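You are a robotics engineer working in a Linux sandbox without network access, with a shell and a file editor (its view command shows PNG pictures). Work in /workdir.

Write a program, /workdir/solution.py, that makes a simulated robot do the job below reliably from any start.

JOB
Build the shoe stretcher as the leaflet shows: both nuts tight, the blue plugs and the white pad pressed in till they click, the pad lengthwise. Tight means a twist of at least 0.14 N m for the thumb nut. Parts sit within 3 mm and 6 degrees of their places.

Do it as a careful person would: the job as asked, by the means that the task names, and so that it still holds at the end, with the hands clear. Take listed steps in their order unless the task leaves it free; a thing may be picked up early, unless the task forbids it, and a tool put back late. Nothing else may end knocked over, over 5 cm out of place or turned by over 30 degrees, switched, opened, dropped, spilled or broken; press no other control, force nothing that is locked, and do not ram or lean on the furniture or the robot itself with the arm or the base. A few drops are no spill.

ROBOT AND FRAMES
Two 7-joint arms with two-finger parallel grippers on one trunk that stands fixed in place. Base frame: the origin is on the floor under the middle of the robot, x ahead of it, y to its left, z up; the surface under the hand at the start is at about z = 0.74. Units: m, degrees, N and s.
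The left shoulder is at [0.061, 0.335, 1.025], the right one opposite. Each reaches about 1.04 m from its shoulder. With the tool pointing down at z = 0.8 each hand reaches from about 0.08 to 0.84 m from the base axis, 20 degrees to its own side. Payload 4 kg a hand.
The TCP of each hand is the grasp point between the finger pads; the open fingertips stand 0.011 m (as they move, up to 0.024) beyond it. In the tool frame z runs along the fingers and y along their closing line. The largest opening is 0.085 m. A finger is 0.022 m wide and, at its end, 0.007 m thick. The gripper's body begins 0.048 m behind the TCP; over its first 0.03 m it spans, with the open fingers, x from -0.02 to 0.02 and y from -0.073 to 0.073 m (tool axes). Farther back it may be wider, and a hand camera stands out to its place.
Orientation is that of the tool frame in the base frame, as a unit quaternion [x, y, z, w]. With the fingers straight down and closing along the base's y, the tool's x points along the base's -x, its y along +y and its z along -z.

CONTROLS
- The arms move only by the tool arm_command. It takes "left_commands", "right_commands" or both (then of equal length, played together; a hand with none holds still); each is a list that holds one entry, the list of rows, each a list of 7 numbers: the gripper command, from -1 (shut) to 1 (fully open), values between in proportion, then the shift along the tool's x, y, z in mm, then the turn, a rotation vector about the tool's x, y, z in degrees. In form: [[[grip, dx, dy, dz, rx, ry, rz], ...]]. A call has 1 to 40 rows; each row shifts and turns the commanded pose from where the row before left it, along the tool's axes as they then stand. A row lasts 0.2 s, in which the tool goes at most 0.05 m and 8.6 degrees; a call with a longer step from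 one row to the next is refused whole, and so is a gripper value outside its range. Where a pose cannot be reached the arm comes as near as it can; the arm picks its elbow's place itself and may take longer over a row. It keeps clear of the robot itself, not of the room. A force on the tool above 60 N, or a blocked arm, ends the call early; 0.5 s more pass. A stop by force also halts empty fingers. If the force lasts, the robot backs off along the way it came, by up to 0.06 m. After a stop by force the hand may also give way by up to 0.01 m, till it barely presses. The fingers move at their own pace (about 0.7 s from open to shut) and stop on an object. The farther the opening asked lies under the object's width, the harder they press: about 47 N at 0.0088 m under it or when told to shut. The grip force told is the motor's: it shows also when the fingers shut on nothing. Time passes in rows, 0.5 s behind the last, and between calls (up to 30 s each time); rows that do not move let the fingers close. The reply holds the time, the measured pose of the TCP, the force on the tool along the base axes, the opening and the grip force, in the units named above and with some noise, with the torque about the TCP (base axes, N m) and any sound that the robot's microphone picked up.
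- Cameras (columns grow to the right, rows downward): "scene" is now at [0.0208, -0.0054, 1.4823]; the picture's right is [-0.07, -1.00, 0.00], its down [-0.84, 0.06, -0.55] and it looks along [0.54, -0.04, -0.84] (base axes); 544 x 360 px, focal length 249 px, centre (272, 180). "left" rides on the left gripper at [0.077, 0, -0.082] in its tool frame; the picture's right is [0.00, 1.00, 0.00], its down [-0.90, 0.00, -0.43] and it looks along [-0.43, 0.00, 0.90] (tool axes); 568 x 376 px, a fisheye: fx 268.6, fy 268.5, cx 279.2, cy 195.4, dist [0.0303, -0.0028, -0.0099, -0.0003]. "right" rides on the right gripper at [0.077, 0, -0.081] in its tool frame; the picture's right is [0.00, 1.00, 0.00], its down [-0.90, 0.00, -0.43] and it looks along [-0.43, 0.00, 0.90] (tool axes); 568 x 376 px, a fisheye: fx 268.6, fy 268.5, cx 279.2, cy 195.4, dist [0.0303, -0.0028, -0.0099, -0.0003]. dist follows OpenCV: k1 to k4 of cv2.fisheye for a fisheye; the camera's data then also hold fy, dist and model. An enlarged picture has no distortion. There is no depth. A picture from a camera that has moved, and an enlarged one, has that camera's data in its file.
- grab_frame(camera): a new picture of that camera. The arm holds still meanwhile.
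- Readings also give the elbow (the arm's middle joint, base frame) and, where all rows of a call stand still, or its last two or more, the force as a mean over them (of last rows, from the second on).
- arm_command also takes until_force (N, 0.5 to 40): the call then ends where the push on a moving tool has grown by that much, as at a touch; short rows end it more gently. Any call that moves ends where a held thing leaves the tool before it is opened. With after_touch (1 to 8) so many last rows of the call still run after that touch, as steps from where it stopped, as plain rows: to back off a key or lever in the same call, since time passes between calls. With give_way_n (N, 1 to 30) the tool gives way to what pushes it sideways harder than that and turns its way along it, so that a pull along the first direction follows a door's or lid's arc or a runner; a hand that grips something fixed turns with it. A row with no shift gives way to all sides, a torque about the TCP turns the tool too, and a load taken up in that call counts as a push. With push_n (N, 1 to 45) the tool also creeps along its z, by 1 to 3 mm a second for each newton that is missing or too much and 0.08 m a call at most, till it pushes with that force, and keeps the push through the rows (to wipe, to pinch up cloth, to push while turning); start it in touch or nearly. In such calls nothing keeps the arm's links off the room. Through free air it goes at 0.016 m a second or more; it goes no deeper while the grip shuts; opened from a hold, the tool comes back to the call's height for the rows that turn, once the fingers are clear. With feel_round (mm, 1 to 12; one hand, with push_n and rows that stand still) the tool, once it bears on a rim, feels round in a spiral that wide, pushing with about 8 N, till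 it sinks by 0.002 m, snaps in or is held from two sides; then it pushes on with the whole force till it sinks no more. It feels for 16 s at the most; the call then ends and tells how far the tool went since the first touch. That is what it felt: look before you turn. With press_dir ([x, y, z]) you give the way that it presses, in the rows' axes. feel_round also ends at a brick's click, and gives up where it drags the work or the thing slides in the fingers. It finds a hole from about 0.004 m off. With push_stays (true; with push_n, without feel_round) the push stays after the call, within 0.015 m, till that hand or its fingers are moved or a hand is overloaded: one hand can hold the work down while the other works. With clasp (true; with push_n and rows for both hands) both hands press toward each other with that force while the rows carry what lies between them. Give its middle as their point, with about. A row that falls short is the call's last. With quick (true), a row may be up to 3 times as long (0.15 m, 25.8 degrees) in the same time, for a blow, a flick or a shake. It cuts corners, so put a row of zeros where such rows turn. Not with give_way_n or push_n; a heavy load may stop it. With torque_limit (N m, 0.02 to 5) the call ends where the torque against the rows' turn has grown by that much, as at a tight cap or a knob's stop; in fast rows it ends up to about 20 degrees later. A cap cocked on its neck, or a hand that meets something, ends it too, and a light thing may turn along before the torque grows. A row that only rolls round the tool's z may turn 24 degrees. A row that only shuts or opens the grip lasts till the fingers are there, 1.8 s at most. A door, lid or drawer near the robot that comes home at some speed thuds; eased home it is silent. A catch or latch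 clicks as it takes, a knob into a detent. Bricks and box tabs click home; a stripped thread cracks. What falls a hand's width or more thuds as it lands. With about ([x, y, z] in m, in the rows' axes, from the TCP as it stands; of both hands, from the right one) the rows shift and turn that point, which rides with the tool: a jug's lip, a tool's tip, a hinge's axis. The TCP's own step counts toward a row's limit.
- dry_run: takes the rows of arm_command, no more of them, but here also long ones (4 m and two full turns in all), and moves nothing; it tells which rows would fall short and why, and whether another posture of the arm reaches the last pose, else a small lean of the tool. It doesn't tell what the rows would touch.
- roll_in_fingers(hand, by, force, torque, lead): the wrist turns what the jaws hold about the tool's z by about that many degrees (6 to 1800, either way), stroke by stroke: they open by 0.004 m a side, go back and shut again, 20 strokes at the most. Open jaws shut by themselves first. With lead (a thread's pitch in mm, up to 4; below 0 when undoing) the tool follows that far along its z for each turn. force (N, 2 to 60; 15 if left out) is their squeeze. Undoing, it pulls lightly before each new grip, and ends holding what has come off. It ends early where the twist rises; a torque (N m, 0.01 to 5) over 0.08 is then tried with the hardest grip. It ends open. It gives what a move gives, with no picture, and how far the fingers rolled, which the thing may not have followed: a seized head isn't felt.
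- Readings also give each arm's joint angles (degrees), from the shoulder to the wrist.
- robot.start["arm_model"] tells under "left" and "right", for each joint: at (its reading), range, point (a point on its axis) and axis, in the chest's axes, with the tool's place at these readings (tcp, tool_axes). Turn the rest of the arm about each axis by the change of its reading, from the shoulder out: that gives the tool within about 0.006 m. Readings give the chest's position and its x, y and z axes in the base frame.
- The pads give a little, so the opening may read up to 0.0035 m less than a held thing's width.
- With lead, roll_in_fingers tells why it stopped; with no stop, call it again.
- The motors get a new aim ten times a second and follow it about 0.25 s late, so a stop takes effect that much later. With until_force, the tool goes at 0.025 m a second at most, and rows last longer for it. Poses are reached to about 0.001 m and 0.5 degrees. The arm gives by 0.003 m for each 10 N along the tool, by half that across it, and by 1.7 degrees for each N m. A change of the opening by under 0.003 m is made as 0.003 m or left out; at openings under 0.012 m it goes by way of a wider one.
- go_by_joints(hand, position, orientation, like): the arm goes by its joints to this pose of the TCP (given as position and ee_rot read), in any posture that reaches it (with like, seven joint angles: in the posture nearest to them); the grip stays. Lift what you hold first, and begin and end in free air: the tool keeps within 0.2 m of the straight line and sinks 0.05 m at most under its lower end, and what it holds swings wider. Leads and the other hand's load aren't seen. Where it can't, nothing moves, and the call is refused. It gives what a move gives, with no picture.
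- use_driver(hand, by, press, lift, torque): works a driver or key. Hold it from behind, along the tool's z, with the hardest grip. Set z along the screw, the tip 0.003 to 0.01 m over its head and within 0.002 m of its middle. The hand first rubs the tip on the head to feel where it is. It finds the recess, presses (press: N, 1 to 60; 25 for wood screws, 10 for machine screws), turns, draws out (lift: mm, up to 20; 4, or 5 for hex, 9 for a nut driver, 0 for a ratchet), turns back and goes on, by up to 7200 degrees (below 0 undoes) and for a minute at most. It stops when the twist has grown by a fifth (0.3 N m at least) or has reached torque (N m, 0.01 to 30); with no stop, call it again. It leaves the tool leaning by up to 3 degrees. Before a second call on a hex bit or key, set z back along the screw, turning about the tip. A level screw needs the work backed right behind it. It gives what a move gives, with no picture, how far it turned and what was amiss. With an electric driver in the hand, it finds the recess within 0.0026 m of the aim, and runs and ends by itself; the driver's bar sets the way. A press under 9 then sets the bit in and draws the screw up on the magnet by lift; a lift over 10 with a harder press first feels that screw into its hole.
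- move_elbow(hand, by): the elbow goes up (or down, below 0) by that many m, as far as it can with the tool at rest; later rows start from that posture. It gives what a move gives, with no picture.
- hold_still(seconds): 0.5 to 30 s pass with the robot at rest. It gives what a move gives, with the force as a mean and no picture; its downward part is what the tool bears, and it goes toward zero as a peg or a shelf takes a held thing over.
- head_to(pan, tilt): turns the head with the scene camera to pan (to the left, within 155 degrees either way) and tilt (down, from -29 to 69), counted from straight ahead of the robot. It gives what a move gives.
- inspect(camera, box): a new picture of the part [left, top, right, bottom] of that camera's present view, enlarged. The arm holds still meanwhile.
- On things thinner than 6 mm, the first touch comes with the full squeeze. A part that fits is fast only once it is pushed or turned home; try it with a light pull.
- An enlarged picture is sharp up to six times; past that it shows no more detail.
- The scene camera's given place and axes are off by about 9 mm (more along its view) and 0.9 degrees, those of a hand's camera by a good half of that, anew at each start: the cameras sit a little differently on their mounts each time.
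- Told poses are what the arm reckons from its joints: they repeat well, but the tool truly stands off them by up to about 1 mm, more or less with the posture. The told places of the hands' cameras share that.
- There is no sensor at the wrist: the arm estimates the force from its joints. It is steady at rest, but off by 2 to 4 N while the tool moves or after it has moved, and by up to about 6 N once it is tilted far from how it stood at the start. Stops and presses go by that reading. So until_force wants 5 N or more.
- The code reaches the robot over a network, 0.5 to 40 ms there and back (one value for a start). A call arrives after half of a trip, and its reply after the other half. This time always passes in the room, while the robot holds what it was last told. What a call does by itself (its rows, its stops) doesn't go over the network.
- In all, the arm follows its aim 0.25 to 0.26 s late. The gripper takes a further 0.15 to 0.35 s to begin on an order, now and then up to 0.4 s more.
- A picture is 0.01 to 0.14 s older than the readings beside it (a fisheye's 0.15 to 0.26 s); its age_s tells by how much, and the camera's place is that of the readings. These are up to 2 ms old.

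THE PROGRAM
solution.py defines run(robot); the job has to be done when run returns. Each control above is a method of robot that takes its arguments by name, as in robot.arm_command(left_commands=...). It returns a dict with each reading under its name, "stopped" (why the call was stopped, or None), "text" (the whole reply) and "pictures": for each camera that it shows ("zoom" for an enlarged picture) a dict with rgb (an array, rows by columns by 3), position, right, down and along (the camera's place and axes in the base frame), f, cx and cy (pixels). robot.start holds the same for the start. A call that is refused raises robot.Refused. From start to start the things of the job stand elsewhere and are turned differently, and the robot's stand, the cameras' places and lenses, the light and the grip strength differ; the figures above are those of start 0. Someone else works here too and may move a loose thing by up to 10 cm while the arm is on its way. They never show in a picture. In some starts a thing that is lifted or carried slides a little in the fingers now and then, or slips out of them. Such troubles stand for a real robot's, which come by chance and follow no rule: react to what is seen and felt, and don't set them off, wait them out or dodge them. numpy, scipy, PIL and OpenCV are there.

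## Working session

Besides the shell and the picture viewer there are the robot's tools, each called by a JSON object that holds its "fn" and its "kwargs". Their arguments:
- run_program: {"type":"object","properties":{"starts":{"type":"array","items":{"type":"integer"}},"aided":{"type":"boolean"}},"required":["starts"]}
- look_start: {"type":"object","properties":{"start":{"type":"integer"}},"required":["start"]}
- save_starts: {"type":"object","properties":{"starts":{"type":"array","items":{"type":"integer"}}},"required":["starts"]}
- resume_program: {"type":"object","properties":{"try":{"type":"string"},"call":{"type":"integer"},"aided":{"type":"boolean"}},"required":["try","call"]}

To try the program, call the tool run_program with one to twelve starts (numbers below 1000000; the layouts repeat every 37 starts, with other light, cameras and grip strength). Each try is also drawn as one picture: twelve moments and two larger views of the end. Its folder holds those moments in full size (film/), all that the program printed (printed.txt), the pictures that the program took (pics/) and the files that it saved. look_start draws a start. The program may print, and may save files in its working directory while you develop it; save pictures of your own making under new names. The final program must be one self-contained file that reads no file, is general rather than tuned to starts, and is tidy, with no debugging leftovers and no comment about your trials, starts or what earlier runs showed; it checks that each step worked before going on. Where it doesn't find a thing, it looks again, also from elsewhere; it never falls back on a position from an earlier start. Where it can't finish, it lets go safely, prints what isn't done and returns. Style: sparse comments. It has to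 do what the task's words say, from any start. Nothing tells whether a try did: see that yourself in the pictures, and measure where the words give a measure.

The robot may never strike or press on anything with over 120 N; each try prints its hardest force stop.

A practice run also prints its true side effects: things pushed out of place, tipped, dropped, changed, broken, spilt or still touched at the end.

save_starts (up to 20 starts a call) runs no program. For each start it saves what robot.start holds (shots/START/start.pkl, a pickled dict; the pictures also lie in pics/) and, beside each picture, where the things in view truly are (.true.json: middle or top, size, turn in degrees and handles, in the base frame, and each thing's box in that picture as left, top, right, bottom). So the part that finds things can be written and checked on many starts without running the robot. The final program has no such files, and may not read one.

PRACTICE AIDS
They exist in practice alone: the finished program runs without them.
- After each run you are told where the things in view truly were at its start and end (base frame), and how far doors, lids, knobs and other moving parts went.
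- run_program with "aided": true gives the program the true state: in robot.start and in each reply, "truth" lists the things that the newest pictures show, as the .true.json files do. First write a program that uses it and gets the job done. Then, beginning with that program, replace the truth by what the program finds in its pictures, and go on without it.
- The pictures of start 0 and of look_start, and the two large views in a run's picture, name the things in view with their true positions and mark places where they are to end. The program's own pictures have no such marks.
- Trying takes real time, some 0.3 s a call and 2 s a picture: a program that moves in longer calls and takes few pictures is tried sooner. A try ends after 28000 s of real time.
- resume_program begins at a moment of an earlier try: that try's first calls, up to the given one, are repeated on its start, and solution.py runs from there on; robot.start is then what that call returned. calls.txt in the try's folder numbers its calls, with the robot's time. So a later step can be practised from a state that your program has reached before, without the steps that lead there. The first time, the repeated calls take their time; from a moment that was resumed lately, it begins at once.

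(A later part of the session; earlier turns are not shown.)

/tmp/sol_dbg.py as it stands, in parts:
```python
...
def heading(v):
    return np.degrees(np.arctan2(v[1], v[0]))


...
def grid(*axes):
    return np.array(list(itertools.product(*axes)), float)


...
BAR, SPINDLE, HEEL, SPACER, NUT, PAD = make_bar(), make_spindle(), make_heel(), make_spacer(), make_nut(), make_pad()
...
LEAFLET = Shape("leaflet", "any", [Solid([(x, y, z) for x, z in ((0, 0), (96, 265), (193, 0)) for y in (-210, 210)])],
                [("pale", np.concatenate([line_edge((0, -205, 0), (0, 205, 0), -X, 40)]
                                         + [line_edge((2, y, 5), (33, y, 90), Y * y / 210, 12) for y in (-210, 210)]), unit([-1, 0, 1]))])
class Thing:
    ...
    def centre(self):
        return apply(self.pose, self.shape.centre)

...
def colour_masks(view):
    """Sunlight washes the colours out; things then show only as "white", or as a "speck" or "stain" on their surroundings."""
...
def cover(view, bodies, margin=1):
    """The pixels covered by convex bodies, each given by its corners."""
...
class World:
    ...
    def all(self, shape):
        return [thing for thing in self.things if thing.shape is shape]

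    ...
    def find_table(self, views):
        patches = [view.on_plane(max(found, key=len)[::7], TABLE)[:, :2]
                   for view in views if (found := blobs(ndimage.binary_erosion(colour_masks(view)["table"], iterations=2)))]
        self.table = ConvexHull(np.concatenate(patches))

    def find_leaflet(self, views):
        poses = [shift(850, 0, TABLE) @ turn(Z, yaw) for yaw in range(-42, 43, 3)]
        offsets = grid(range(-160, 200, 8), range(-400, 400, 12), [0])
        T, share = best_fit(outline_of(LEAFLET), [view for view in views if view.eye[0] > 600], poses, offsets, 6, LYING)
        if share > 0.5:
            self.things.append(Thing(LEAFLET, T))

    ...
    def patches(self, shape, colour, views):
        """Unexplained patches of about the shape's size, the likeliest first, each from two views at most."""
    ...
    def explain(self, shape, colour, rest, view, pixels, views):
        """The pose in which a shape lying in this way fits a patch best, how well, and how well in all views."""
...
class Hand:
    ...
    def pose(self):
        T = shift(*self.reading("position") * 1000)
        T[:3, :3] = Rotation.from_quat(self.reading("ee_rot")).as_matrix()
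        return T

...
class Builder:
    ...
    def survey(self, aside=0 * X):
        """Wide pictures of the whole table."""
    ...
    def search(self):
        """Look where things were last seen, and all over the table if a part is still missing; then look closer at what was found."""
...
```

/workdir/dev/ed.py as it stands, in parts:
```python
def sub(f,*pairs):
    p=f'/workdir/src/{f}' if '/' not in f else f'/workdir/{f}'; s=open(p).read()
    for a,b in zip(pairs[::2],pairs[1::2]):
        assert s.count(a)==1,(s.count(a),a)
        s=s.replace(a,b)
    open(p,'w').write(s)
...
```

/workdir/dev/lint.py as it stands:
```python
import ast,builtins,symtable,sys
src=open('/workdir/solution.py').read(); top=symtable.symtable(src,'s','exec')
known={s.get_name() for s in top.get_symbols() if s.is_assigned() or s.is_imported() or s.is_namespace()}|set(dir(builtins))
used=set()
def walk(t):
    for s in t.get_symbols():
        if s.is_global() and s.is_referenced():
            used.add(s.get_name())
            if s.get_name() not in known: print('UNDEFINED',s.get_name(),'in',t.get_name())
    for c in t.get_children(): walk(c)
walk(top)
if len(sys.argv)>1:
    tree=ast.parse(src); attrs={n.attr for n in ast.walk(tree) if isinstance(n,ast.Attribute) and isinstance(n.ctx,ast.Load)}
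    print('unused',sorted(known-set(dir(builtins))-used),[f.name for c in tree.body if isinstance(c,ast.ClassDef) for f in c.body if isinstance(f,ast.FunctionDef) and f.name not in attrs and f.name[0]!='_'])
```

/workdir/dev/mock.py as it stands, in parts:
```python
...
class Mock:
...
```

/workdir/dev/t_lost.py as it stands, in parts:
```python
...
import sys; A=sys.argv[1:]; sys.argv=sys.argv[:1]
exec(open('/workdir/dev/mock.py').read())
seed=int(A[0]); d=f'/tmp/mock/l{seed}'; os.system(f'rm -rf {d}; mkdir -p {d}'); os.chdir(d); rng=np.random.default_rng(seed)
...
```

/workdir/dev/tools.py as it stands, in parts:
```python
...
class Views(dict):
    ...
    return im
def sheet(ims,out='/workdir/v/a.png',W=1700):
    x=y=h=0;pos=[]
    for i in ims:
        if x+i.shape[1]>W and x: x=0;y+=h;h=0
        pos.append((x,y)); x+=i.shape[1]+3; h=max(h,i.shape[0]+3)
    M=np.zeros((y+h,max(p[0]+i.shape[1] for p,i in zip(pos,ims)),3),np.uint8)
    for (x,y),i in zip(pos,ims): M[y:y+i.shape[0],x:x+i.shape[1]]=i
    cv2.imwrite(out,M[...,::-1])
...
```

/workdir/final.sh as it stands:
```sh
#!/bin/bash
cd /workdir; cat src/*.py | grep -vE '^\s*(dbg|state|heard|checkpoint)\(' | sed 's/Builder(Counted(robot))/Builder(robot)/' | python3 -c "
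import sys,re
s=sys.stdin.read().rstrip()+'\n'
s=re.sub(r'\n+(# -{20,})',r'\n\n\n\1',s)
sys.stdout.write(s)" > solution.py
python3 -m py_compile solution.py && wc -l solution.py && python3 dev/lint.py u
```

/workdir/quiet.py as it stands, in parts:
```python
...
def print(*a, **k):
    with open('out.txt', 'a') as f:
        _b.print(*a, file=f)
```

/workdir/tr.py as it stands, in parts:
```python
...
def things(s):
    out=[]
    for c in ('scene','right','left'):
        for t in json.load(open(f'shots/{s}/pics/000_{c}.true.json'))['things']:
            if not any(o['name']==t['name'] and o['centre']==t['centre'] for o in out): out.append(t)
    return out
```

```bash
cd /workdir && sed -n 1500,1990p solution.py
```

```text
                views.append(shoot())
        if not self.world.confirm(thing, views, close=True, least=0.5):
            raise Trouble(f"the {thing.shape.name} is not where it was")

    def measure_hold(self, hand):
        """Measure how the load sits in the fingers; returns by how much it has tilted."""
        shape, before = hand.load.shape, hand.hold
        view = look_ahead(hand, shape, before)
        if shape.small and in_sight(shape, before, view) < 0.3:
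            return 0.0
        outline, pivot = outline_of(shape, plain=shape.small), np.array([0, 0, fingertip(hand.width) - 5])
        kept = refine(outline, [view], before, (1.5, 0.5, 0.5 if shape.small else 0.03, 0.1, 0.1, 3), (4, 2, 1, 0.7, 0.5), pivot)
        slid = best_fit(outline, [view], turned(before, pivot, Y, range(-24, 25, 4)), grid(range(-9, 10), [0], range(0, 10)),
                        0.7, (3, 0.5, 0.3, 0.3, 6, 2), pivot=pivot)
        hold, share = slid if slid[1] > kept[1] + 0.18 else kept
        if share > 0.4:
            hand.hold = hold
            hand.load.pose = hand.pose @ hold
        return angle(before[:3, 2], hand.hold[:3, 2])

    def measure_work(self, hand, step):
        """Measure the stretcher around a seat. The toe halves have play, so for a socket only its own half counts."""
        self.world.put_work(self.bar.pose)
        target = apply(self.bar.pose, step.seat[:3, 3] * [1, 0.3, 1] + step.entry * Z / 2)
        view = hand.shoot(target, 130 if step.shape is SPINDLE else 60)
        parts = [part for part in self.world.work if (part.seat is not step.seat or part.fast)
                 and (step.shape not in PUSH_FITS or part.seat[1, 3] * step.seat[1, 3] > 0)]
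        outline = outline_of_work(parts, self.world.others(*parts))
        T, share = best_fit(outline, [view], turned(self.bar.pose, target, Z, (-3, -1.5, 0, 1.5, 3)),
                            grid(range(-7, 8), range(-7, 8), [0]), 1, (3, 3, 0.1, 0.02, 0.02, 2), 2, target)
        if share < 0.75:
            if not self.world.find_work([hand.shoot(target, 400)]):
                raise Trouble("the bar is not where it was", self.bar)
            if share < 0.4 or gap(T @ step.seat, self.bar.pose @ step.seat)[0] > 5:
                return view
        self.world.put_work(T)
        return view

    def measure_height(self, hand, step):
        """How far above its seat the part of this step sits."""
        thing = self.world.on_seat(step.seat)
        view = self.measure_work(hand, step)
        outline = outline_of(step.shape, self.world.others(thing), step.shape.small or step.shape is SPINDLE)
        slack = 0.3, 0.3, 0.5, 0.3, 0.3, 1.5
        low, high = (best_fit(outline, [view], [shift(0, 0, z) @ thing.pose for z in heights], np.zeros((1, 3)), 1, slack)
                     for heights in ([0], np.arange(4, step.entry + 2, 2)))
        T, share = high if high[1] > low[1] + (0.15 if thing.fast else 0.05) else low
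        if share > 0.5:
            return (T - thing.pose)[2, 3]
        if thing.fast:
            return 0.0
        thing.seat = None
        raise Trouble(f"the {step.shape.name} is not in its place", thing)

    # ---- taking and putting down

    def pick(self, grasp):
        hand, thing = grasp.hand, grasp.thing
        hand.opening = min(grasp.width + 30, OPEN)
        self.travel(hand, grasp.pose @ shift(0, 0, -65 if thing.shape is BAR else -50))
        before = thing.pose
        self.look_at(hand, thing)
        if gap(before, thing.pose)[1] > 30 or angle(before[2, :3], thing.pose[2, :3]) > 12:
            raise Trouble(f"the {thing.shape.name} lies otherwise than thought")
        grasp = grasp._replace(pose=thing.pose @ inv(before) @ grasp.pose)
        room, tightness = approach_room(Obstacles(self.world, [thing]), grasp)
        if tightness == np.inf:
            raise Trouble(f"the {thing.shape.name} is hemmed in", thing)
        hand.opening = min(grasp.width + room, OPEN)
        # Fingers that shut on the rim of a head would shoot the part away, so they slide up to it along the stem.
        first = shift(*thing.pose[:2, 2] * -3.5 * grasp.on_stem) @ grasp.pose
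        hand.move(first @ shift(0, 0, -48), settle=2)
        if not hand.move(first, 5, 2, until_force=9) and grasp.on_stem:
            hand.set_opening(grasp.width + 5, 2)
            hand.move(grasp.pose, 2, 2, until_force=9)
        if gap(hand.pose, grasp.pose)[0] > 2.5:
            raise Trouble(f"the fingers met something over the {thing.shape.name}", thing)
        hand.grasp(thing, grasp.pose, grasp.hold, grasp.width)
        hand.rise(60 if self.world.work and np.linalg.norm((thing.centre - self.bar.centre)[:2]) < 140 else 25, 10)

    def put_down(self, hand, places):
        thing, obstacles = hand.load, Obstacles(self.world, [hand.load])
        place = first_place(hand, hand.hold, hand.width, places, obstacles)
        if place is None:
            raise Trouble(f"there is no place for the {thing.shape.name}")
        self.travel(hand, shift(0, 0, 20) @ place @ inv(hand.hold))
        self.measure_hold(hand)
        hand.move(shift(0, 0, -0.5) @ place @ inv(hand.hold), 3, 1, until_force=9)
        hand.release(14)
        hand.move(hand.pose @ shift(0, 0, -55), 20)

    def put_aside(self, hand, takers):
        shape = hand.load.shape
        rank, spin = next_rest(shape, hand.hold)
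        rest = shape.lying_on(hand.hold[2, :3]) if rank is None else shape.rests[rank] @ turn(Z, spin)
        self.put_down(hand, resting_places(self.world, hand.load, hand, takers, rest))

    def push(self, hand, first, last):
        hand.opening = 0
        self.travel(hand, first @ shift(0, 0, -55))
        if not hand.move(first, 5, 1, until_force=9):
            hand.move(last, 5, 1, until_force=9)
        hand.move(hand.pose @ shift(0, 0, -55), 10)

    def plan_grasp(self, things, fitters, places):
        """The best grasp of one of these things that gets it to a fitter, or else to a better place or way of lying."""
        shape, obstacles = things[0].shape, {thing: Obstacles(self.world, [thing]) for thing in things}
        options = []
        for grasp in (grasp for thing in things for grasp in grasps(self.hands, thing)):
            cost = grasp.cost + self.chance.uniform(0, 3 * max(self.attempt - 2, 0))
            if grasp.use == "pass" and shape not in PUSH_FITS:
                options.append(grasp._replace(cost=cost + 20))
            elif grasp.use != "carry" and (grasp.hand if grasp.use == "fit" else self.other(grasp.hand)) in fitters:
                options.append(grasp._replace(cost=cost))
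            else:
                options.append(grasp._replace(cost=cost + 12, use="carry"))

        @functools.cache
        def places_for(thing, hand, rank, spin):
            return [] if rank is None else places(thing, hand, rest=shape.rests[rank] @ turn(Z, spin))

        def extra_cost(grasp):
            cost = approach_room(obstacles[grasp.thing], grasp)[1]
            if cost < np.inf and grasp.use == "carry":
                rank, spin = next_rest(shape, grasp.hold)
                free = places_for(grasp.thing, grasp.hand, rank, spin)
                place = first_place(grasp.hand, grasp.hold, grasp.width, free, obstacles[grasp.thing])
                return np.inf if place is None else cost + 15 * rank
            return cost

        grasp = cheapest(options, extra_cost)
        if not grasp:
            if self.attempt > 1 and (push := freeing_push(self.world, self.hands, things[0])):
                self.push(*push)
            raise Trouble(f"no grasp reaches the {shape.name}", things[0])
        return grasp

    def seat_poses(self, hand, step, hold):
        """The ways a hand can bring a part so held onto its seat, as (cost, seat)."""
        for spin in step.shape.spins:
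            seat = step.seat @ turn(Z, spin)
            T = self.bar.pose @ seat @ inv(hold)
            cost = max(strain(hand.name, T), strain(hand.name, shift(0, 0, step.entry + 35) @ T))
            if cost < np.inf:
                yield cost + 2 * (T[:3, 0] @ self.bar.pose[:3, 0]), seat

    def fetch(self, step):
        """Get a part for this step into a hand that can fit it."""
        shape = step.shape
        fitters = [hand for hand in self.hands if any(self.seat_poses(hand, step, fitting_hold(shape)))]
        takers = [self.other(hand) for hand in fitters] if shape in PUSH_FITS else fitters
        if not self.world.loose(shape):
            raise Trouble(f"the {shape.name} was not found")
        if not fitters:
            raise Trouble(f"the place for the {shape.name} is out of reach", self.bar)
        for _ in range(5):
            grasp = self.plan_grasp(self.world.loose(shape), fitters, functools.partial(resting_places, self.world, takers=takers))
            self.pick(grasp)
            hand = self.pass_over(grasp.hand) if grasp.use == "pass" else grasp.hand
            if grasp.use == "fit" or (grasp.use == "pass" and shape in PUSH_FITS):
                return hand
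            self.put_aside(hand, takers)
        raise Trouble(f"the {shape.name} cannot be taken the right way")

    def pass_over(self, giver):
        taker, thing, shape = self.other(giver), giver.load, giver.load.shape
        width, hold = TAKING_GRIP[shape].width, fitting_hold(shape, TAKING_GRIP)
        T, _, spin = meeting(self.world, giver, taker)
        self.travel(giver, T)
        self.measure_hold(giver)
        thing.pose = thing.pose @ turn(Z, spin)
        taker.opening = width + 30
        self.travel(taker, thing.pose @ inv(hold) @ shift(0, 0, -70), alone=False)
        taker.move(thing.pose @ inv(hold) @ shift(0, 0, -22 if shape.small else -35), 15, 3)
        expected = inv(taker.pose) @ thing.pose
        fingers = Shape("fingers", None, [block(*box.T) for box in gripper_boxes(giver.width)[:6]])
        outline = outline_of(shape, [Thing(fingers, inv(taker.pose) @ giver.pose)], shape.small)
        poses = turned(expected, expected[:3, 3], Z, [0] if shape.spins is ROUND else range(-12, 13, 3))
        seen, share = best_fit(outline, [look_ahead(taker, shape, expected)], poses, grid(range(-7, 8), range(-7, 8), [0]), 0.7,
                               (0.7, 0.7, 0.7, 0.3, 0.3, 0.3 if shape.spins is ROUND else 3))
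        if share < 0.45:
            raise Trouble(f"the {shape.name} has turned in the fingers")
        goal = taker.pose @ seen @ inv(hold)
        taker.opening = width + 12
        taker.move(goal @ shift(0, 0, (inv(goal) @ taker.pose)[2, 3]), settle=1)
        taker.move(goal, 4, 2, until_force=9)
        if gap(taker.pose, goal)[0] > 3:
            raise Trouble(f"the fingers met something before the {shape.name}")
        taker.grasp(thing, goal, hold, width)
        giver.release(16)
        giver.move(giver.pose @ shift(0, 0, -70), 15)
        return taker

    def place_bar(self):
        if not self.world.all(BAR):
            raise Trouble("the bar was not found")
        bar = self.bar
        sites = building_sites(self.world, bar)
        if not sites:
            raise Trouble("there is no room to build")
        if gap(sites[0], bar.pose) > (0.1, 0.1):
            grasp = self.plan_grasp([bar], [], lambda *_, rest: sites)
            self.pick(grasp)
            self.put_down(grasp.hand, sites)
            grasp.hand.set_opening(OPEN, 3)
            self.look_at(grasp.hand, bar)
        bar.seat = np.eye(4)

    # ---- fitting

    def hover(self, hands, step, hold, height, back=0):
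        """Bring the best placed of these hands over a seat; returns it and the seat, turned as suits that hand."""
        options = [(cost + gap(hand.pose, self.bar.pose @ seat)[0] / 50, hand, seat)
                   for hand in hands for cost, seat in self.seat_poses(hand, step, hold)]
        if not options:
            raise Trouble(f"the place for the {step.shape.name} is out of reach")
        _, hand, seat = min(options, key=lambda option: option[0])
        self.travel(hand, shift(0, 0, height) @ self.bar.pose @ seat @ inv(hold) @ shift(-back))
        return hand, seat

    def aim(self, hand, step):
        """Bring the load over its pins and measure both; returns the tool's pose for the seated part."""
        for _ in range(3):
            if angle(hand.hold[:3, 2], -Z) > 20:
                raise Trouble(f"the {step.shape.name} has tilted in the fingers")
            _, seat = self.hover([hand], step, hand.hold, step.entry + 28, 4 if step.shape.small else 22)
            expected = self.bar.pose @ seat
            self.measure_hold(hand)
            self.measure_work(hand, step)
            if np.less(gap(expected, self.bar.pose @ seat), (10, 6)).all():
                break
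        return self.bar.pose @ seat @ inv(hand.hold)

    def sinks_to(self, hand, level, slack):
        """Lower the load gently; tells whether it went along. A toe half that catches tilts in the fingers unfelt."""
        hand.rise(level - hand.level, 1.5, 1, until_force=7)
        return hand.level < level + slack and (hand.load.shape not in TOES or self.measure_hold(hand) < 4.5)

    def offer(self, hand, step, seated):
        """Try the load on its pins or in its socket; tells whether it went on."""
        hand.close_in(shift(0, 0, step.entry + 2) @ seated)
        hand.snapped = False
        hand.spiral((1.4, 0), 3, seated[2, 3] + step.entry - 2.5)
        level = hand.level
        if step.shape in PUSH_FITS:
            return hand.press(16) or hand.level < level - 1
        return self.sinks_to(hand, seated[2, 3] + step.entry - 8, 5.3)

    def enter(self, hand, step):
        """Offer the load with one aim after another till it goes on; returns the tool's pose for the seated part."""
        for count in range(len(OFFERS)):
            if count % 3 == 0 or step.shape in TOES:
                seated = self.aim(hand, step)
            offset = next(self.offers)
            T = seated @ shift(*hand.bias + offset)
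            if self.offer(hand, step, T):
                hand.bias, self.offers = np.clip(hand.bias + np.divide(offset, 2), -1.3, 1.3), itertools.cycle(OFFERS)
                return T
            hand.rise(T[2, 3] + step.entry + 10 - hand.level, 5, 1)
        raise Trouble(f"the {step.shape.name} does not go on")

    def slide_down(self, hand, step, seated):
        """Lower the load along its pins; tells whether it got far enough to be let go."""
        shoulder_level = seated[2, 3] + step.entry - THREAD
        if step.shape not in (SPINDLE, HEEL):
            # The studs have a shoulder below their thread, which only a well centred part passes.
            hand.spiral((2.4, 0), 4, shoulder_level + 1.5)
            hand.spiral((1, 0), 3, shoulder_level - 2.5)
        if step.shape in TOES:
            down = self.sinks_to(hand, shoulder_level - 8, 4) and hand.lower(seated[2, 3] + 8)
        else:
            down = hand.lower(seated[2, 3])
        return down or hand.level < seated[2, 3] + (12 if step.shape in TOES else 3.5)

    def slide_on(self, hand, step):
        for _ in range(3):
            seated = self.enter(hand, step)
            if self.slide_down(hand, step, seated):
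                return
            hand.rise(seated[2, 3] + step.entry + 10 - hand.level, 4, 1)
        raise Trouble(f"the {step.shape.name} sticks on its pins")

    def snap_in(self, hand):
        """Push the load into its socket; the fingers keep it straight."""
        hand.load.fast = hand.press(25, 32, 39, 45)
        hand.ease_off()
        hand.release(5)

    def run_down(self, hand):
        """Turn the nut between the fingers till it is snug."""
        nut, hand.load = hand.load, None
        low = (self.bar.pose @ nut.seat @ inv(fitting_hold(NUT)))[:3, 3] + 3 * Z
        for by in (540, 1000, 1000, 1000, 1000):
            stopped = hand.roll(by, SNUG)
            if stopped:
                nut.fast = "twist" in stopped
                break
            hand.move(pointing_down(low, heading(hand.pose[:3, 0])), 3, 1, until_force=9)

    def tighten(self, hand, step):
        """Tighten a snug nut while the other hand keeps the stretcher from turning."""
        hold = fitting_hold(NUT)
        helpers = [self.other(turner) for turner in (hand, self.other(hand)) if any(self.seat_poses(turner, step, hold))]
        helper = steadying_pose(self.world, helpers, step.seat)[0]
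        if helper is hand:
            hand = self.visit([self.other(helper)], step)
            self.measure_work(hand, step)
        _, T, helper.opening = steadying_pose(self.world, [helper], step.seat)
        self.travel(helper, shift(0, 0, 45) @ T, alone=False)
        before = self.bar.pose
        self.measure_work(hand, step)
        if gap(before @ step.seat, self.bar.pose @ step.seat)[0] > 5:
            raise Trouble("the bar is not where it was", self.bar)
        helper.move(T, 5, 1, until_force=8)
        if gap(helper.pose, T)[0] > 10:
            raise Trouble("the fingers did not get astride the stretcher", self.bar)
        self.reach(hand, step, 1)
        for _ in range(5):
            twisted = "twist" in (hand.roll(240, TIGHT) or "")
            still = abs(hand.reply.get("fingers rolled", 0)) < 20
            if still:
                break
        if not (twisted and still):
            raise Trouble("the thumb nut does not get tight", self.bar)
        hand.rise(50)
        helper.rise(45)

    def visit(self, hands, step):
        for hand in hands:
            hand.opening = FITTING_GRIP[step.shape].width + 9
        return self.hover(hands, step, fitting_hold(step.shape), 50)[0]

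    def reach(self, hand, step, height):
        """Come down on a fitted part, to this height above where it is gripped."""
        T = pointing_down((self.bar.pose @ step.seat @ inv(fitting_hold(step.shape)))[:3, 3] + height * Z, heading(hand.pose[:3, 0]))
        hand.move(shift(0, 0, 20) @ T, 15, 1)
        hand.move(T, 4, 1, until_force=9)

    def regrip(self, hand, thing):
        """Shut the fingers on a fitted part, which no longer counts as fitted if they miss it."""
        seat, thing.seat = thing.seat, None
        hand.grasp(thing, hand.pose, fitting_hold(thing.shape), FITTING_GRIP[thing.shape].width)
        thing.seat = seat

    def mount(self, step):
        hand = self.fetch(step)
        thing = hand.load
        try:
            (self.enter if step.shape in (NUT, *PUSH_FITS) else self.slide_on)(hand, step)
        except Trouble as trouble:
            # A part that slips out right over its pins may have fallen into place.
            miss = (thing.pose - self.bar.pose @ step.seat)[:3, 3]
            if trouble.lost is thing and np.linalg.norm(miss[:2]) < 6 and miss[2] < step.entry + 35:
                thing.seat = step.seat
            raise
        thing.seat = step.seat
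        if step.shape is NUT:
            self.run_down(hand)
        elif step.shape in PUSH_FITS:
            self.snap_in(hand)
        else:
            hand.release(5)
        hand.rise(50, settle=2)
        return hand

    def press_home(self, hand, thing, height, forces=(12, 16)):
        """Push a part down with the fingertips and feel whether it is home."""
        point, opening = PRESSING[thing.shape]
        T = pointing_down(apply(thing.pose, point) + fingertip(opening) * Z, heading(hand.pose[:3, 0]))
        hand.snapped = False
        hand.set_opening(opening, 2)
        hand.move(shift(0, 0, hand.level - T[2, 3]) @ T)
        hand.move(shift(0, 0, height - 1) @ T, 4, 1, until_force=9)
        thing.fast = hand.press(*forces)
        hand.ease_off()
        height = hand.level - T[2, 3]
        hand.rise(50)
        if abs(height + 0.5) > 2.5 and not thing.fast:
            thing.pose, thing.seat = shift(0, 0, max(height, 0)) @ thing.pose, None
            raise Trouble(f"the {thing.shape.name} does not go home", thing if height < 0 else None)

    def snap_home(self, hand, step):
        """Grip a plug or pad that has not clicked anew and push again; the fingertips are the last resort."""
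        thing = self.world.on_seat(step.seat)
        for _ in range(3):
            hand.opening, hand.snapped = FITTING_GRIP[step.shape].width + 9, False
            self.reach(hand, step, PROUD)
            self.regrip(hand, thing)
            self.snap_in(hand)
            hand.rise(50, settle=2)
            self.measure_height(hand, step)
            if thing.fast:
                return
        self.press_home(hand, thing, PROUD, (32, 45))

    def screw_home(self, hand, step, height):
        """Make sure that a nut is snug on the plate; take it off again if it does not get there."""
        nut = self.world.on_seat(step.seat)
        if height > 3 or not nut.fast:
            self.reach(hand, step, height + 1)
            self.regrip(hand, nut)
            self.run_down(hand)
            hand.rise(50, settle=2)
            height = self.measure_height(hand, step)
        if height > 3 or not nut.fast:
            self.reach(hand, step, height)
            nut.fast = False
            if any(hand.roll(-1080, TIGHT) for _ in range(3)) and hand.width < FITTING_GRIP[NUT].width + 2:
                nut.seat = None
                hand.grasp(nut, hand.pose, fitting_hold(NUT), FITTING_GRIP[NUT].width)
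            raise Trouble("the thumb nut does not run down")

    def fit(self, step):
        hand = self.visit(self.hands, step) if self.world.on_seat(step.seat) else self.mount(step)
        thing, height = self.world.on_seat(step.seat), self.measure_height(hand, step)
        if step.shape is NUT:
            self.screw_home(hand, step, height)
            self.tighten(hand, step)
        elif step.shape in PUSH_FITS:
            if not thing.fast:
                self.snap_home(hand, step)
        elif height > 2 or step.shape in TOES or self.attempt > 1:
            self.press_home(hand, thing, height)

    # ---- the whole

    def insist(self, action, *arguments):
        """Do a step; after trouble, empty the hands, look again and try anew."""
        for attempt in range(1, TRIES + 1):
            try:
                self.attempt = attempt
                if attempt > 1:
                    self.empty_hands()
                    self.find_parts()
                return action(*arguments)
            except (Trouble, self.robot.Refused) as trouble:
                if getattr(trouble, "lost", None):
                    self.world.forget(trouble.lost)
                if attempt == TRIES:
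                    raise

    def empty_hands(self):
        self.withdraw()
        for hand in self.hands:
            if hand.load:
                self.put_aside(hand, self.hands)

    def find_parts(self):
        if not self.world.table:
            views = self.survey()
            self.world.find_table(views)
            self.world.find_leaflet(views)
            for tumbled in (False, True):
                self.world.discover(views, tumbled)
        self.search()

    def stand_clear(self):
        for _ in range(3):
            with contextlib.suppress(Trouble, self.robot.Refused):
                self.empty_hands()
                for hand in self.hands:
                    self.park(hand)
                return
        for hand in self.hands:
            if hand.load:
                with contextlib.suppress(Trouble, self.robot.Refused):
                    hand.rise(TABLE - hand.level, 5, until_force=8)
                    hand.release(14)
                    hand.rise(100)


def run(robot):
    builder = Builder(robot)
    done = 0
    try:
        builder.insist(builder.find_parts)
        builder.insist(builder.place_bar)
        for step in STEPS:
            builder.insist(builder.fit, step)
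            done += 1
        print("The shoe stretcher is built.")
    except (Trouble, robot.Refused) as trouble:
        print(f"Gave up: {trouble}. Not fitted: {', '.join(step.shape.name for step in STEPS[done:])}.")
    builder.stand_clear()
```

```bash
cd /workdir && cat > /tmp/t7.py <<'E'
import os,sys
os.environ['SOL']='/tmp/sol_dbg.py'
__name__='x'
exec(open('/workdir/dev/mock.py').read())
os.makedirs('/tmp/mock/x',exist_ok=True); os.chdir('/tmp/mock/x')
m=Mock(7); b=Builder(m); views=b.survey(); w=b.world
w.find_table(views); w.find_leaflet(views)
for t in w.things: print(t.shape.name,t.centre.round(),round(heading(t.pose[:3,0])))
print('true',m.things[0].centre.round())
for place,view,pixels in w.patches(SPINDLE,'red',views):
    for rest in SPINDLE.rests:
        T,s,a=w.explain(SPINDLE,'red',rest,view,pixels,views); print(place.round(),views.index(view),len(pixels),T[:3,3].round(),round(s,2),round(a,2))
cv2.imwrite('/workdir/v/a.png',cv2.resize(np.vstack([np.hstack([v.rgb for v in views[:4]]),np.hstack([v.rgb for v in views[4:]])])[...,::-1],None,fx=.6,fy=.6))
E
python3 /tmp/t7.py 2>&1 | tail -20
```

```text
leaflet [804.  69. 873.] 1
true [1106.  121.  872.]
```

View /workdir/v/a.png

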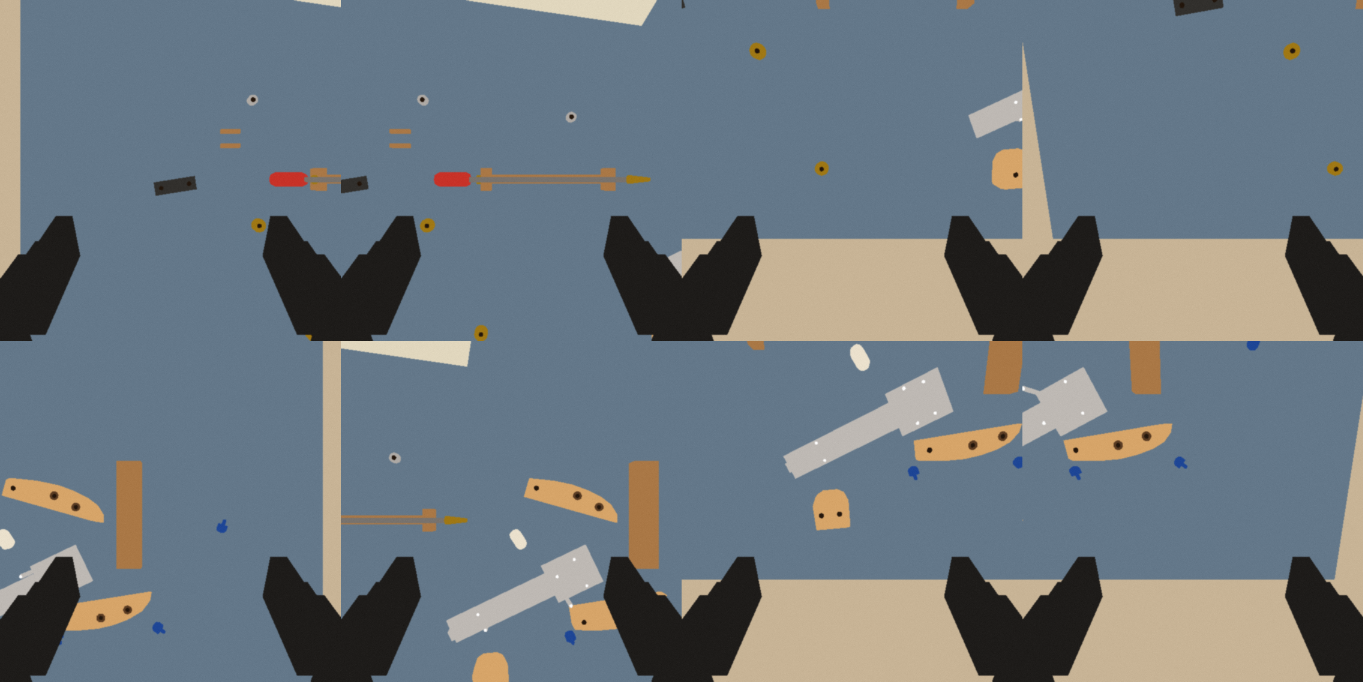

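```bash
cd /workdir && cat dev/t_world.py; ls runs | tr '\n' ' '; cat tr.py
```

```text
exec(open('/workdir/dev/tools.py').read())
import time,re
sys.path.insert(0,'/workdir'); from tr import things
_ex=World.explain
log=[]
def ex(self,shape,*a):
    r=_ex(self,shape,*a); log.append((shape.name.split()[-2 if 'toe' in shape.name else -1][:5],round(float(r[1]),2))); return r
World.explain=ex
for d in sys.argv[1:]:
    s=int(re.search(r'start(\d+)',d)[1]); V=Views(d); views=[V[n] for n in V.meta if V.meta[n]['radius']==292][:8]
    t=time.time(); W=World(); W.find_table(views); W.find_leaflet(views); t1=time.time(); log.clear(); W.discover(views,False); W.discover(views,True)
    out=[]
    for o in things(s%37):
        m=[x for x in W.things if x.shape.name.split()[-1]==o['name'].split()[-1] and x.shape.name.split()[0] in o['name']]
        if m:
            x=min(m,key=lambda x:np.linalg.norm(x.centre-np.array(o['centre'])*1000)); e=x.centre-np.array(o['centre'])*1000
            if np.linalg.norm(e)>4: out.append((o['name'],e.round().tolist()))
    lf=W.all(LEAFLET)
    print(s,f'{t1-t:.0f}+{time.time()-t1:.0f}s',W.table.min_bound.round(),W.table.max_bound.round(),lf and lf[0].centre.round(),'MISSING',[m.name for m in W.missing()],out,'low',[l for l in log if 0.45<l[1]<0.75 and l[0]!="cradl"],len(log),flush=True)
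002_start1 003_start0 004_start0 005_start0 006_start0 007_start10 007_start12 007_start14 007_start3 007_start8 007_start9 008_start0 009_start0 010_start17 010_start19 010_start2 010_start3 010_start5 011_start1 011_start11 011_start13 011_start14 011_start16 011_start2 011_start4 011_start5 011_start6 011_start7 012_start0 013_start0 014_start0 015_start0 016_start0 017_start0 018_start0 019_start0 020_start0 021_start0 022_start0 023_start0 024_start0 025_start0 026_start0 027_start0 028_start0 029_start0 030_start0 031_start0 032_start0 033_start1 033_start2 033_start4 033_start7 034_start1 035_start1 035_start13 035_start2 035_start7 036_start2 037_start2 038_start2 039_start2 040_start7 041_start7 042_start11 042_start13 042_start17 042_start2 042_start3 042_start5 042_start6 042_start7 045_start12 045_start47 045_start53 045_start54 045_start55 045_start78 045_start82 045_start91 046_start10 046_start3 046_start54 046_start55 046_start6 046_start78 046_start82 046_start9 047_start78 048_start0 048_start12 048_start14 048_start15 048_start17 048_start19 048_start38 048_start53 049_start53 import json
def things(s):
    out=[]
    for c in ('scene','right','left'):
        for t in json.load(open(f'shots/{s}/pics/000_{c}.true.json'))['things']:
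            if not any(o['name']==t['name'] and o['centre']==t['centre'] for o in out): out.append(t)
    return out
```

```bash
cd /workdir && cat > /tmp/tl.py <<'E'
exec(open('/workdir/dev/tools.py').read())
import time,re
sys.path.insert(0,'/workdir'); from tr import things
for s in range(20):
    try: print(s,[(np.round(np.array(o['centre'])*1000).tolist(),o.get('turn',o.get('yaw'))) for o in things(s) if 'leaf' in o['name']])
    except Exception as e: print(s,e)
for d in sys.argv[1:]:
    s=int(re.search(r'start(\d+)',d)[1]); V=Views(d); views=[V[n] for n in V.meta if V.meta[n]['radius']==292][:8]
    t=time.time(); W=World(); W.find_table(views); W.find_leaflet(views); lf=W.all(LEAFLET)
    fr=None
    if lf:
        a=b=0
        for v in views:
            c=cover(v,[lf[0].corners],0); a+=(c&colour_masks(v)['table']).sum(); b+=c.sum()
        fr=round(a/b,3),b
    print(s,f'{time.time()-t:.1f}s',lf and (lf[0].centre.round(),round(heading(lf[0].pose[:3,0]))),fr,flush=True)
E
head -12 dev/tools.py; python3 /tmp/tl.py runs/04[68]_start* runs/042_start*
```

```text
import glob,pickle,os,sys
for _f in sorted(glob.glob('/workdir/src/*.py')): exec(compile(open(_f).read(),_f,'exec'))
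np.set_printoptions(precision=2,suppress=True,linewidth=200)
class Views(dict):
    def __init__(s,d):
        s.files=sorted(glob.glob(d+'/pics/*zoom.png'),key=lambda f:int(os.path.basename(f).split('_')[0])); s.meta={}
        with open(d+'/views.pkl','rb') as f:
            while True:
                try: m=pickle.load(f)
                except EOFError: break
                s.meta[m['n']]=m
        s.files=s.files[-len(s.meta):]
0 []
1 []
2 []
3 []
4 []
5 []
6 []
7 []
8 [([896.0, 63.0, 873.0], -108.0)]
9 []
10 []
11 []
12 []
13 [([880.0, 20.0, 873.0], -100.0)]
14 []
15 []
16 []
17 []
18 []
19 []
10 1.8s (array([1026.,   -9.,  872.]), -4) (np.float64(0.004), np.int64(99113))
3 1.7s (array([941.,  21., 872.]), 1) (np.float64(0.014), np.int64(166044))
54 1.7s (array([878.,   3., 872.]), 11) (np.float64(0.018), np.int64(200224))
55 1.8s (array([1002.,  -63.,  873.]), -7) (np.float64(0.012), np.int64(119299))
6 1.7s (array([1000.,   55.,  873.]), -4) (np.float64(0.007), np.int64(119271))
78 1.8s (array([ 958., -114.,  872.]), 11) (np.float64(0.018), np.int64(151202))
82 1.7s (array([896.,  63., 872.]), -18) (np.float64(0.016), np.int64(184021))
9 1.8s (array([904., -12., 872.]), -8) (np.float64(0.023), np.int64(191197))
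0 1.8s (array([959.,  31., 873.]), -13) (np.float64(0.011), np.int64(148743))
12 1.8s (array([961.,  25., 872.]), -7) (np.float64(0.012), np.int64(150282))
14 1.8s (array([1015.,   23.,  873.]), -5) (np.float64(0.001), np.int64(106658))
15 1.8s (array([1077.,   57.,  872.]), 10) (np.float64(0.002), np.int64(58610))
17 1.9s (array([877.,   1., 872.]), 11) (np.float64(0.02), np.int64(201609))
19 1.9s (array([953.,  21., 872.]), -3) (np.float64(0.009), np.int64(156271))
38 1.9s (array([987., 190., 873.]), -10) (np.float64(0.016), np.int64(130631))
53 2.0s (array([1065.,  -57.,  872.]), -4) (np.float64(0.009), np.int64(68424))
11 1.9s (array([946.,  96., 873.]), -9) (np.float64(0.016), np.int64(162049))
13 2.0s (array([880.,  18., 872.]), -10) (np.float64(0.018), np.int64(199913))
17 1.1s (array([876.,   4., 872.]), 11) (np.float64(0.014), np.int64(228000))
2 1.9s (array([1005.,  -95.,  872.]), 17) (np.float64(0.009), np.int64(113572))
3 1.8s (array([941.,  21., 872.]), 1) (np.float64(0.014), np.int64(164753))
5 1.8s (array([928., -83., 873.]), 19) (np.float64(0.015), np.int64(170424))
6 1.9s (array([1000.,   55.,  873.]), -4) (np.float64(0.007), np.int64(118574))
7 1.9s (array([943., -23., 873.]), 10) (np.float64(0.01), np.int64(159719))
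```

```bash
cd /workdir && python3 - <<'E'
exec(open('dev/ed.py').read())
sub('e_world.py','''        offsets = grid(range(-160, 200, 8), range(-400, 400, 12), [0])
''','''        offsets = grid(range(-160, 300, 8), range(-400, 400, 12), [0])
        bare_table = cKDTree(self.table.points)
        offsets = offsets[bare_table.query((offsets + 850 * X + LEAFLET.centre)[:, :2])[0] > 50]
''')
E
grep -n -A9 'def find_leaflet' src/e_world.py; python3 /tmp/tl.py runs/04[68]_start* runs/042_start* | tail -24; cat src/[a-h]_*.py dev/rec.py > /tmp/sol_dbg.py; python3 /tmp/t7.py | tail
```

```text
142:    def find_leaflet(self, views):
143-        poses = [shift(850, 0, TABLE) @ turn(Z, yaw) for yaw in range(-42, 43, 3)]
144-        offsets = grid(range(-160, 300, 8), range(-400, 400, 12), [0])
145-        bare_table = cKDTree(self.table.points)
146-        offsets = offsets[bare_table.query((offsets + 850 * X + LEAFLET.centre)[:, :2])[0] > 50]
147-        T, share = best_fit(outline_of(LEAFLET), [view for view in views if view.eye[0] > 600], poses, offsets, 6, LYING)
148-        if share > 0.5:
149-            self.things.append(Thing(LEAFLET, T))
150-
151-    def unexplained(self, shape, colour, view):
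10 1.2s (array([1026.,   -9.,  872.]), -4) (np.float64(0.004), np.int64(99113))
3 1.3s (array([941.,  21., 872.]), 1) (np.float64(0.014), np.int64(166044))
54 1.3s (array([878.,   3., 872.]), 11) (np.float64(0.018), np.int64(200224))
55 1.2s (array([1002.,  -63.,  873.]), -7) (np.float64(0.012), np.int64(119299))
6 1.3s (array([1000.,   55.,  873.]), -4) (np.float64(0.007), np.int64(119271))
78 1.3s (array([ 958., -114.,  872.]), 11) (np.float64(0.018), np.int64(151202))
82 1.4s (array([896.,  63., 872.]), -18) (np.float64(0.016), np.int64(184021))
9 1.3s (array([904., -12., 872.]), -8) (np.float64(0.023), np.int64(191197))
0 1.2s (array([959.,  31., 873.]), -13) (np.float64(0.011), np.int64(148743))
12 1.3s (array([961.,  25., 872.]), -7) (np.float64(0.012), np.int64(150282))
14 1.2s (array([1015.,   23.,  873.]), -5) (np.float64(0.001), np.int64(106658))
15 1.1s (array([1077.,   57.,  872.]), 10) (np.float64(0.002), np.int64(58610))
17 1.4s (array([877.,   1., 872.]), 11) (np.float64(0.02), np.int64(201609))
19 1.3s (array([953.,  21., 872.]), -3) (np.float64(0.009), np.int64(156271))
38 1.2s (array([987., 190., 873.]), -10) (np.float64(0.016), np.int64(130631))
53 1.2s (array([1065.,  -57.,  872.]), -4) (np.float64(0.009), np.int64(68424))
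11 1.3s (array([946.,  96., 873.]), -9) (np.float64(0.016), np.int64(162049))
13 1.3s (array([880.,  18., 872.]), -10) (np.float64(0.018), np.int64(199913))
17 0.9s (array([876.,   4., 872.]), 11) (np.float64(0.014), np.int64(228000))
2 1.2s (array([1005.,  -95.,  872.]), 17) (np.float64(0.009), np.int64(113572))
3 1.3s (array([941.,  21., 872.]), 1) (np.float64(0.014), np.int64(164753))
5 1.4s (array([928., -83., 873.]), 19) (np.float64(0.015), np.int64(170424))
6 1.4s (array([1000.,   55.,  873.]), -4) (np.float64(0.007), np.int64(118574))
7 1.3s (array([943., -23., 873.]), 10) (np.float64(0.01), np.int64(159719))
leaflet [1105.  121.  872.] -8
true [1106.  121.  872.]
[716. 251. 740.] 1 1374 [716. 100. 760.] 0.74 0.98
[716. 251. 740.] 1 1374 [715.  98. 750.] 0.59 0.9
[716. 244. 740.] 0 1389 [716. 100. 760.] 0.77 0.98
[716. 244. 740.] 0 1389 [715.  98. 750.] 0.53 0.91
```

```bash
cd /workdir && SOL=/tmp/sol_dbg.py timeout 500 python3 dev/mock.py 7 | tail -3; ./final.sh && cp solution.py final_v2.py && rm -rf src_v6 && cp -r src src_v6; grep -nE 'dbg|checkpoint|open\(' solution.py
```

```text
The shoe stretcher is built.
7 81s calls 368 rows 3580 pics 101 fitted 13 []
1985 solution.py
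unused ['TOE_SEATS', 'run', 'side'] []
```

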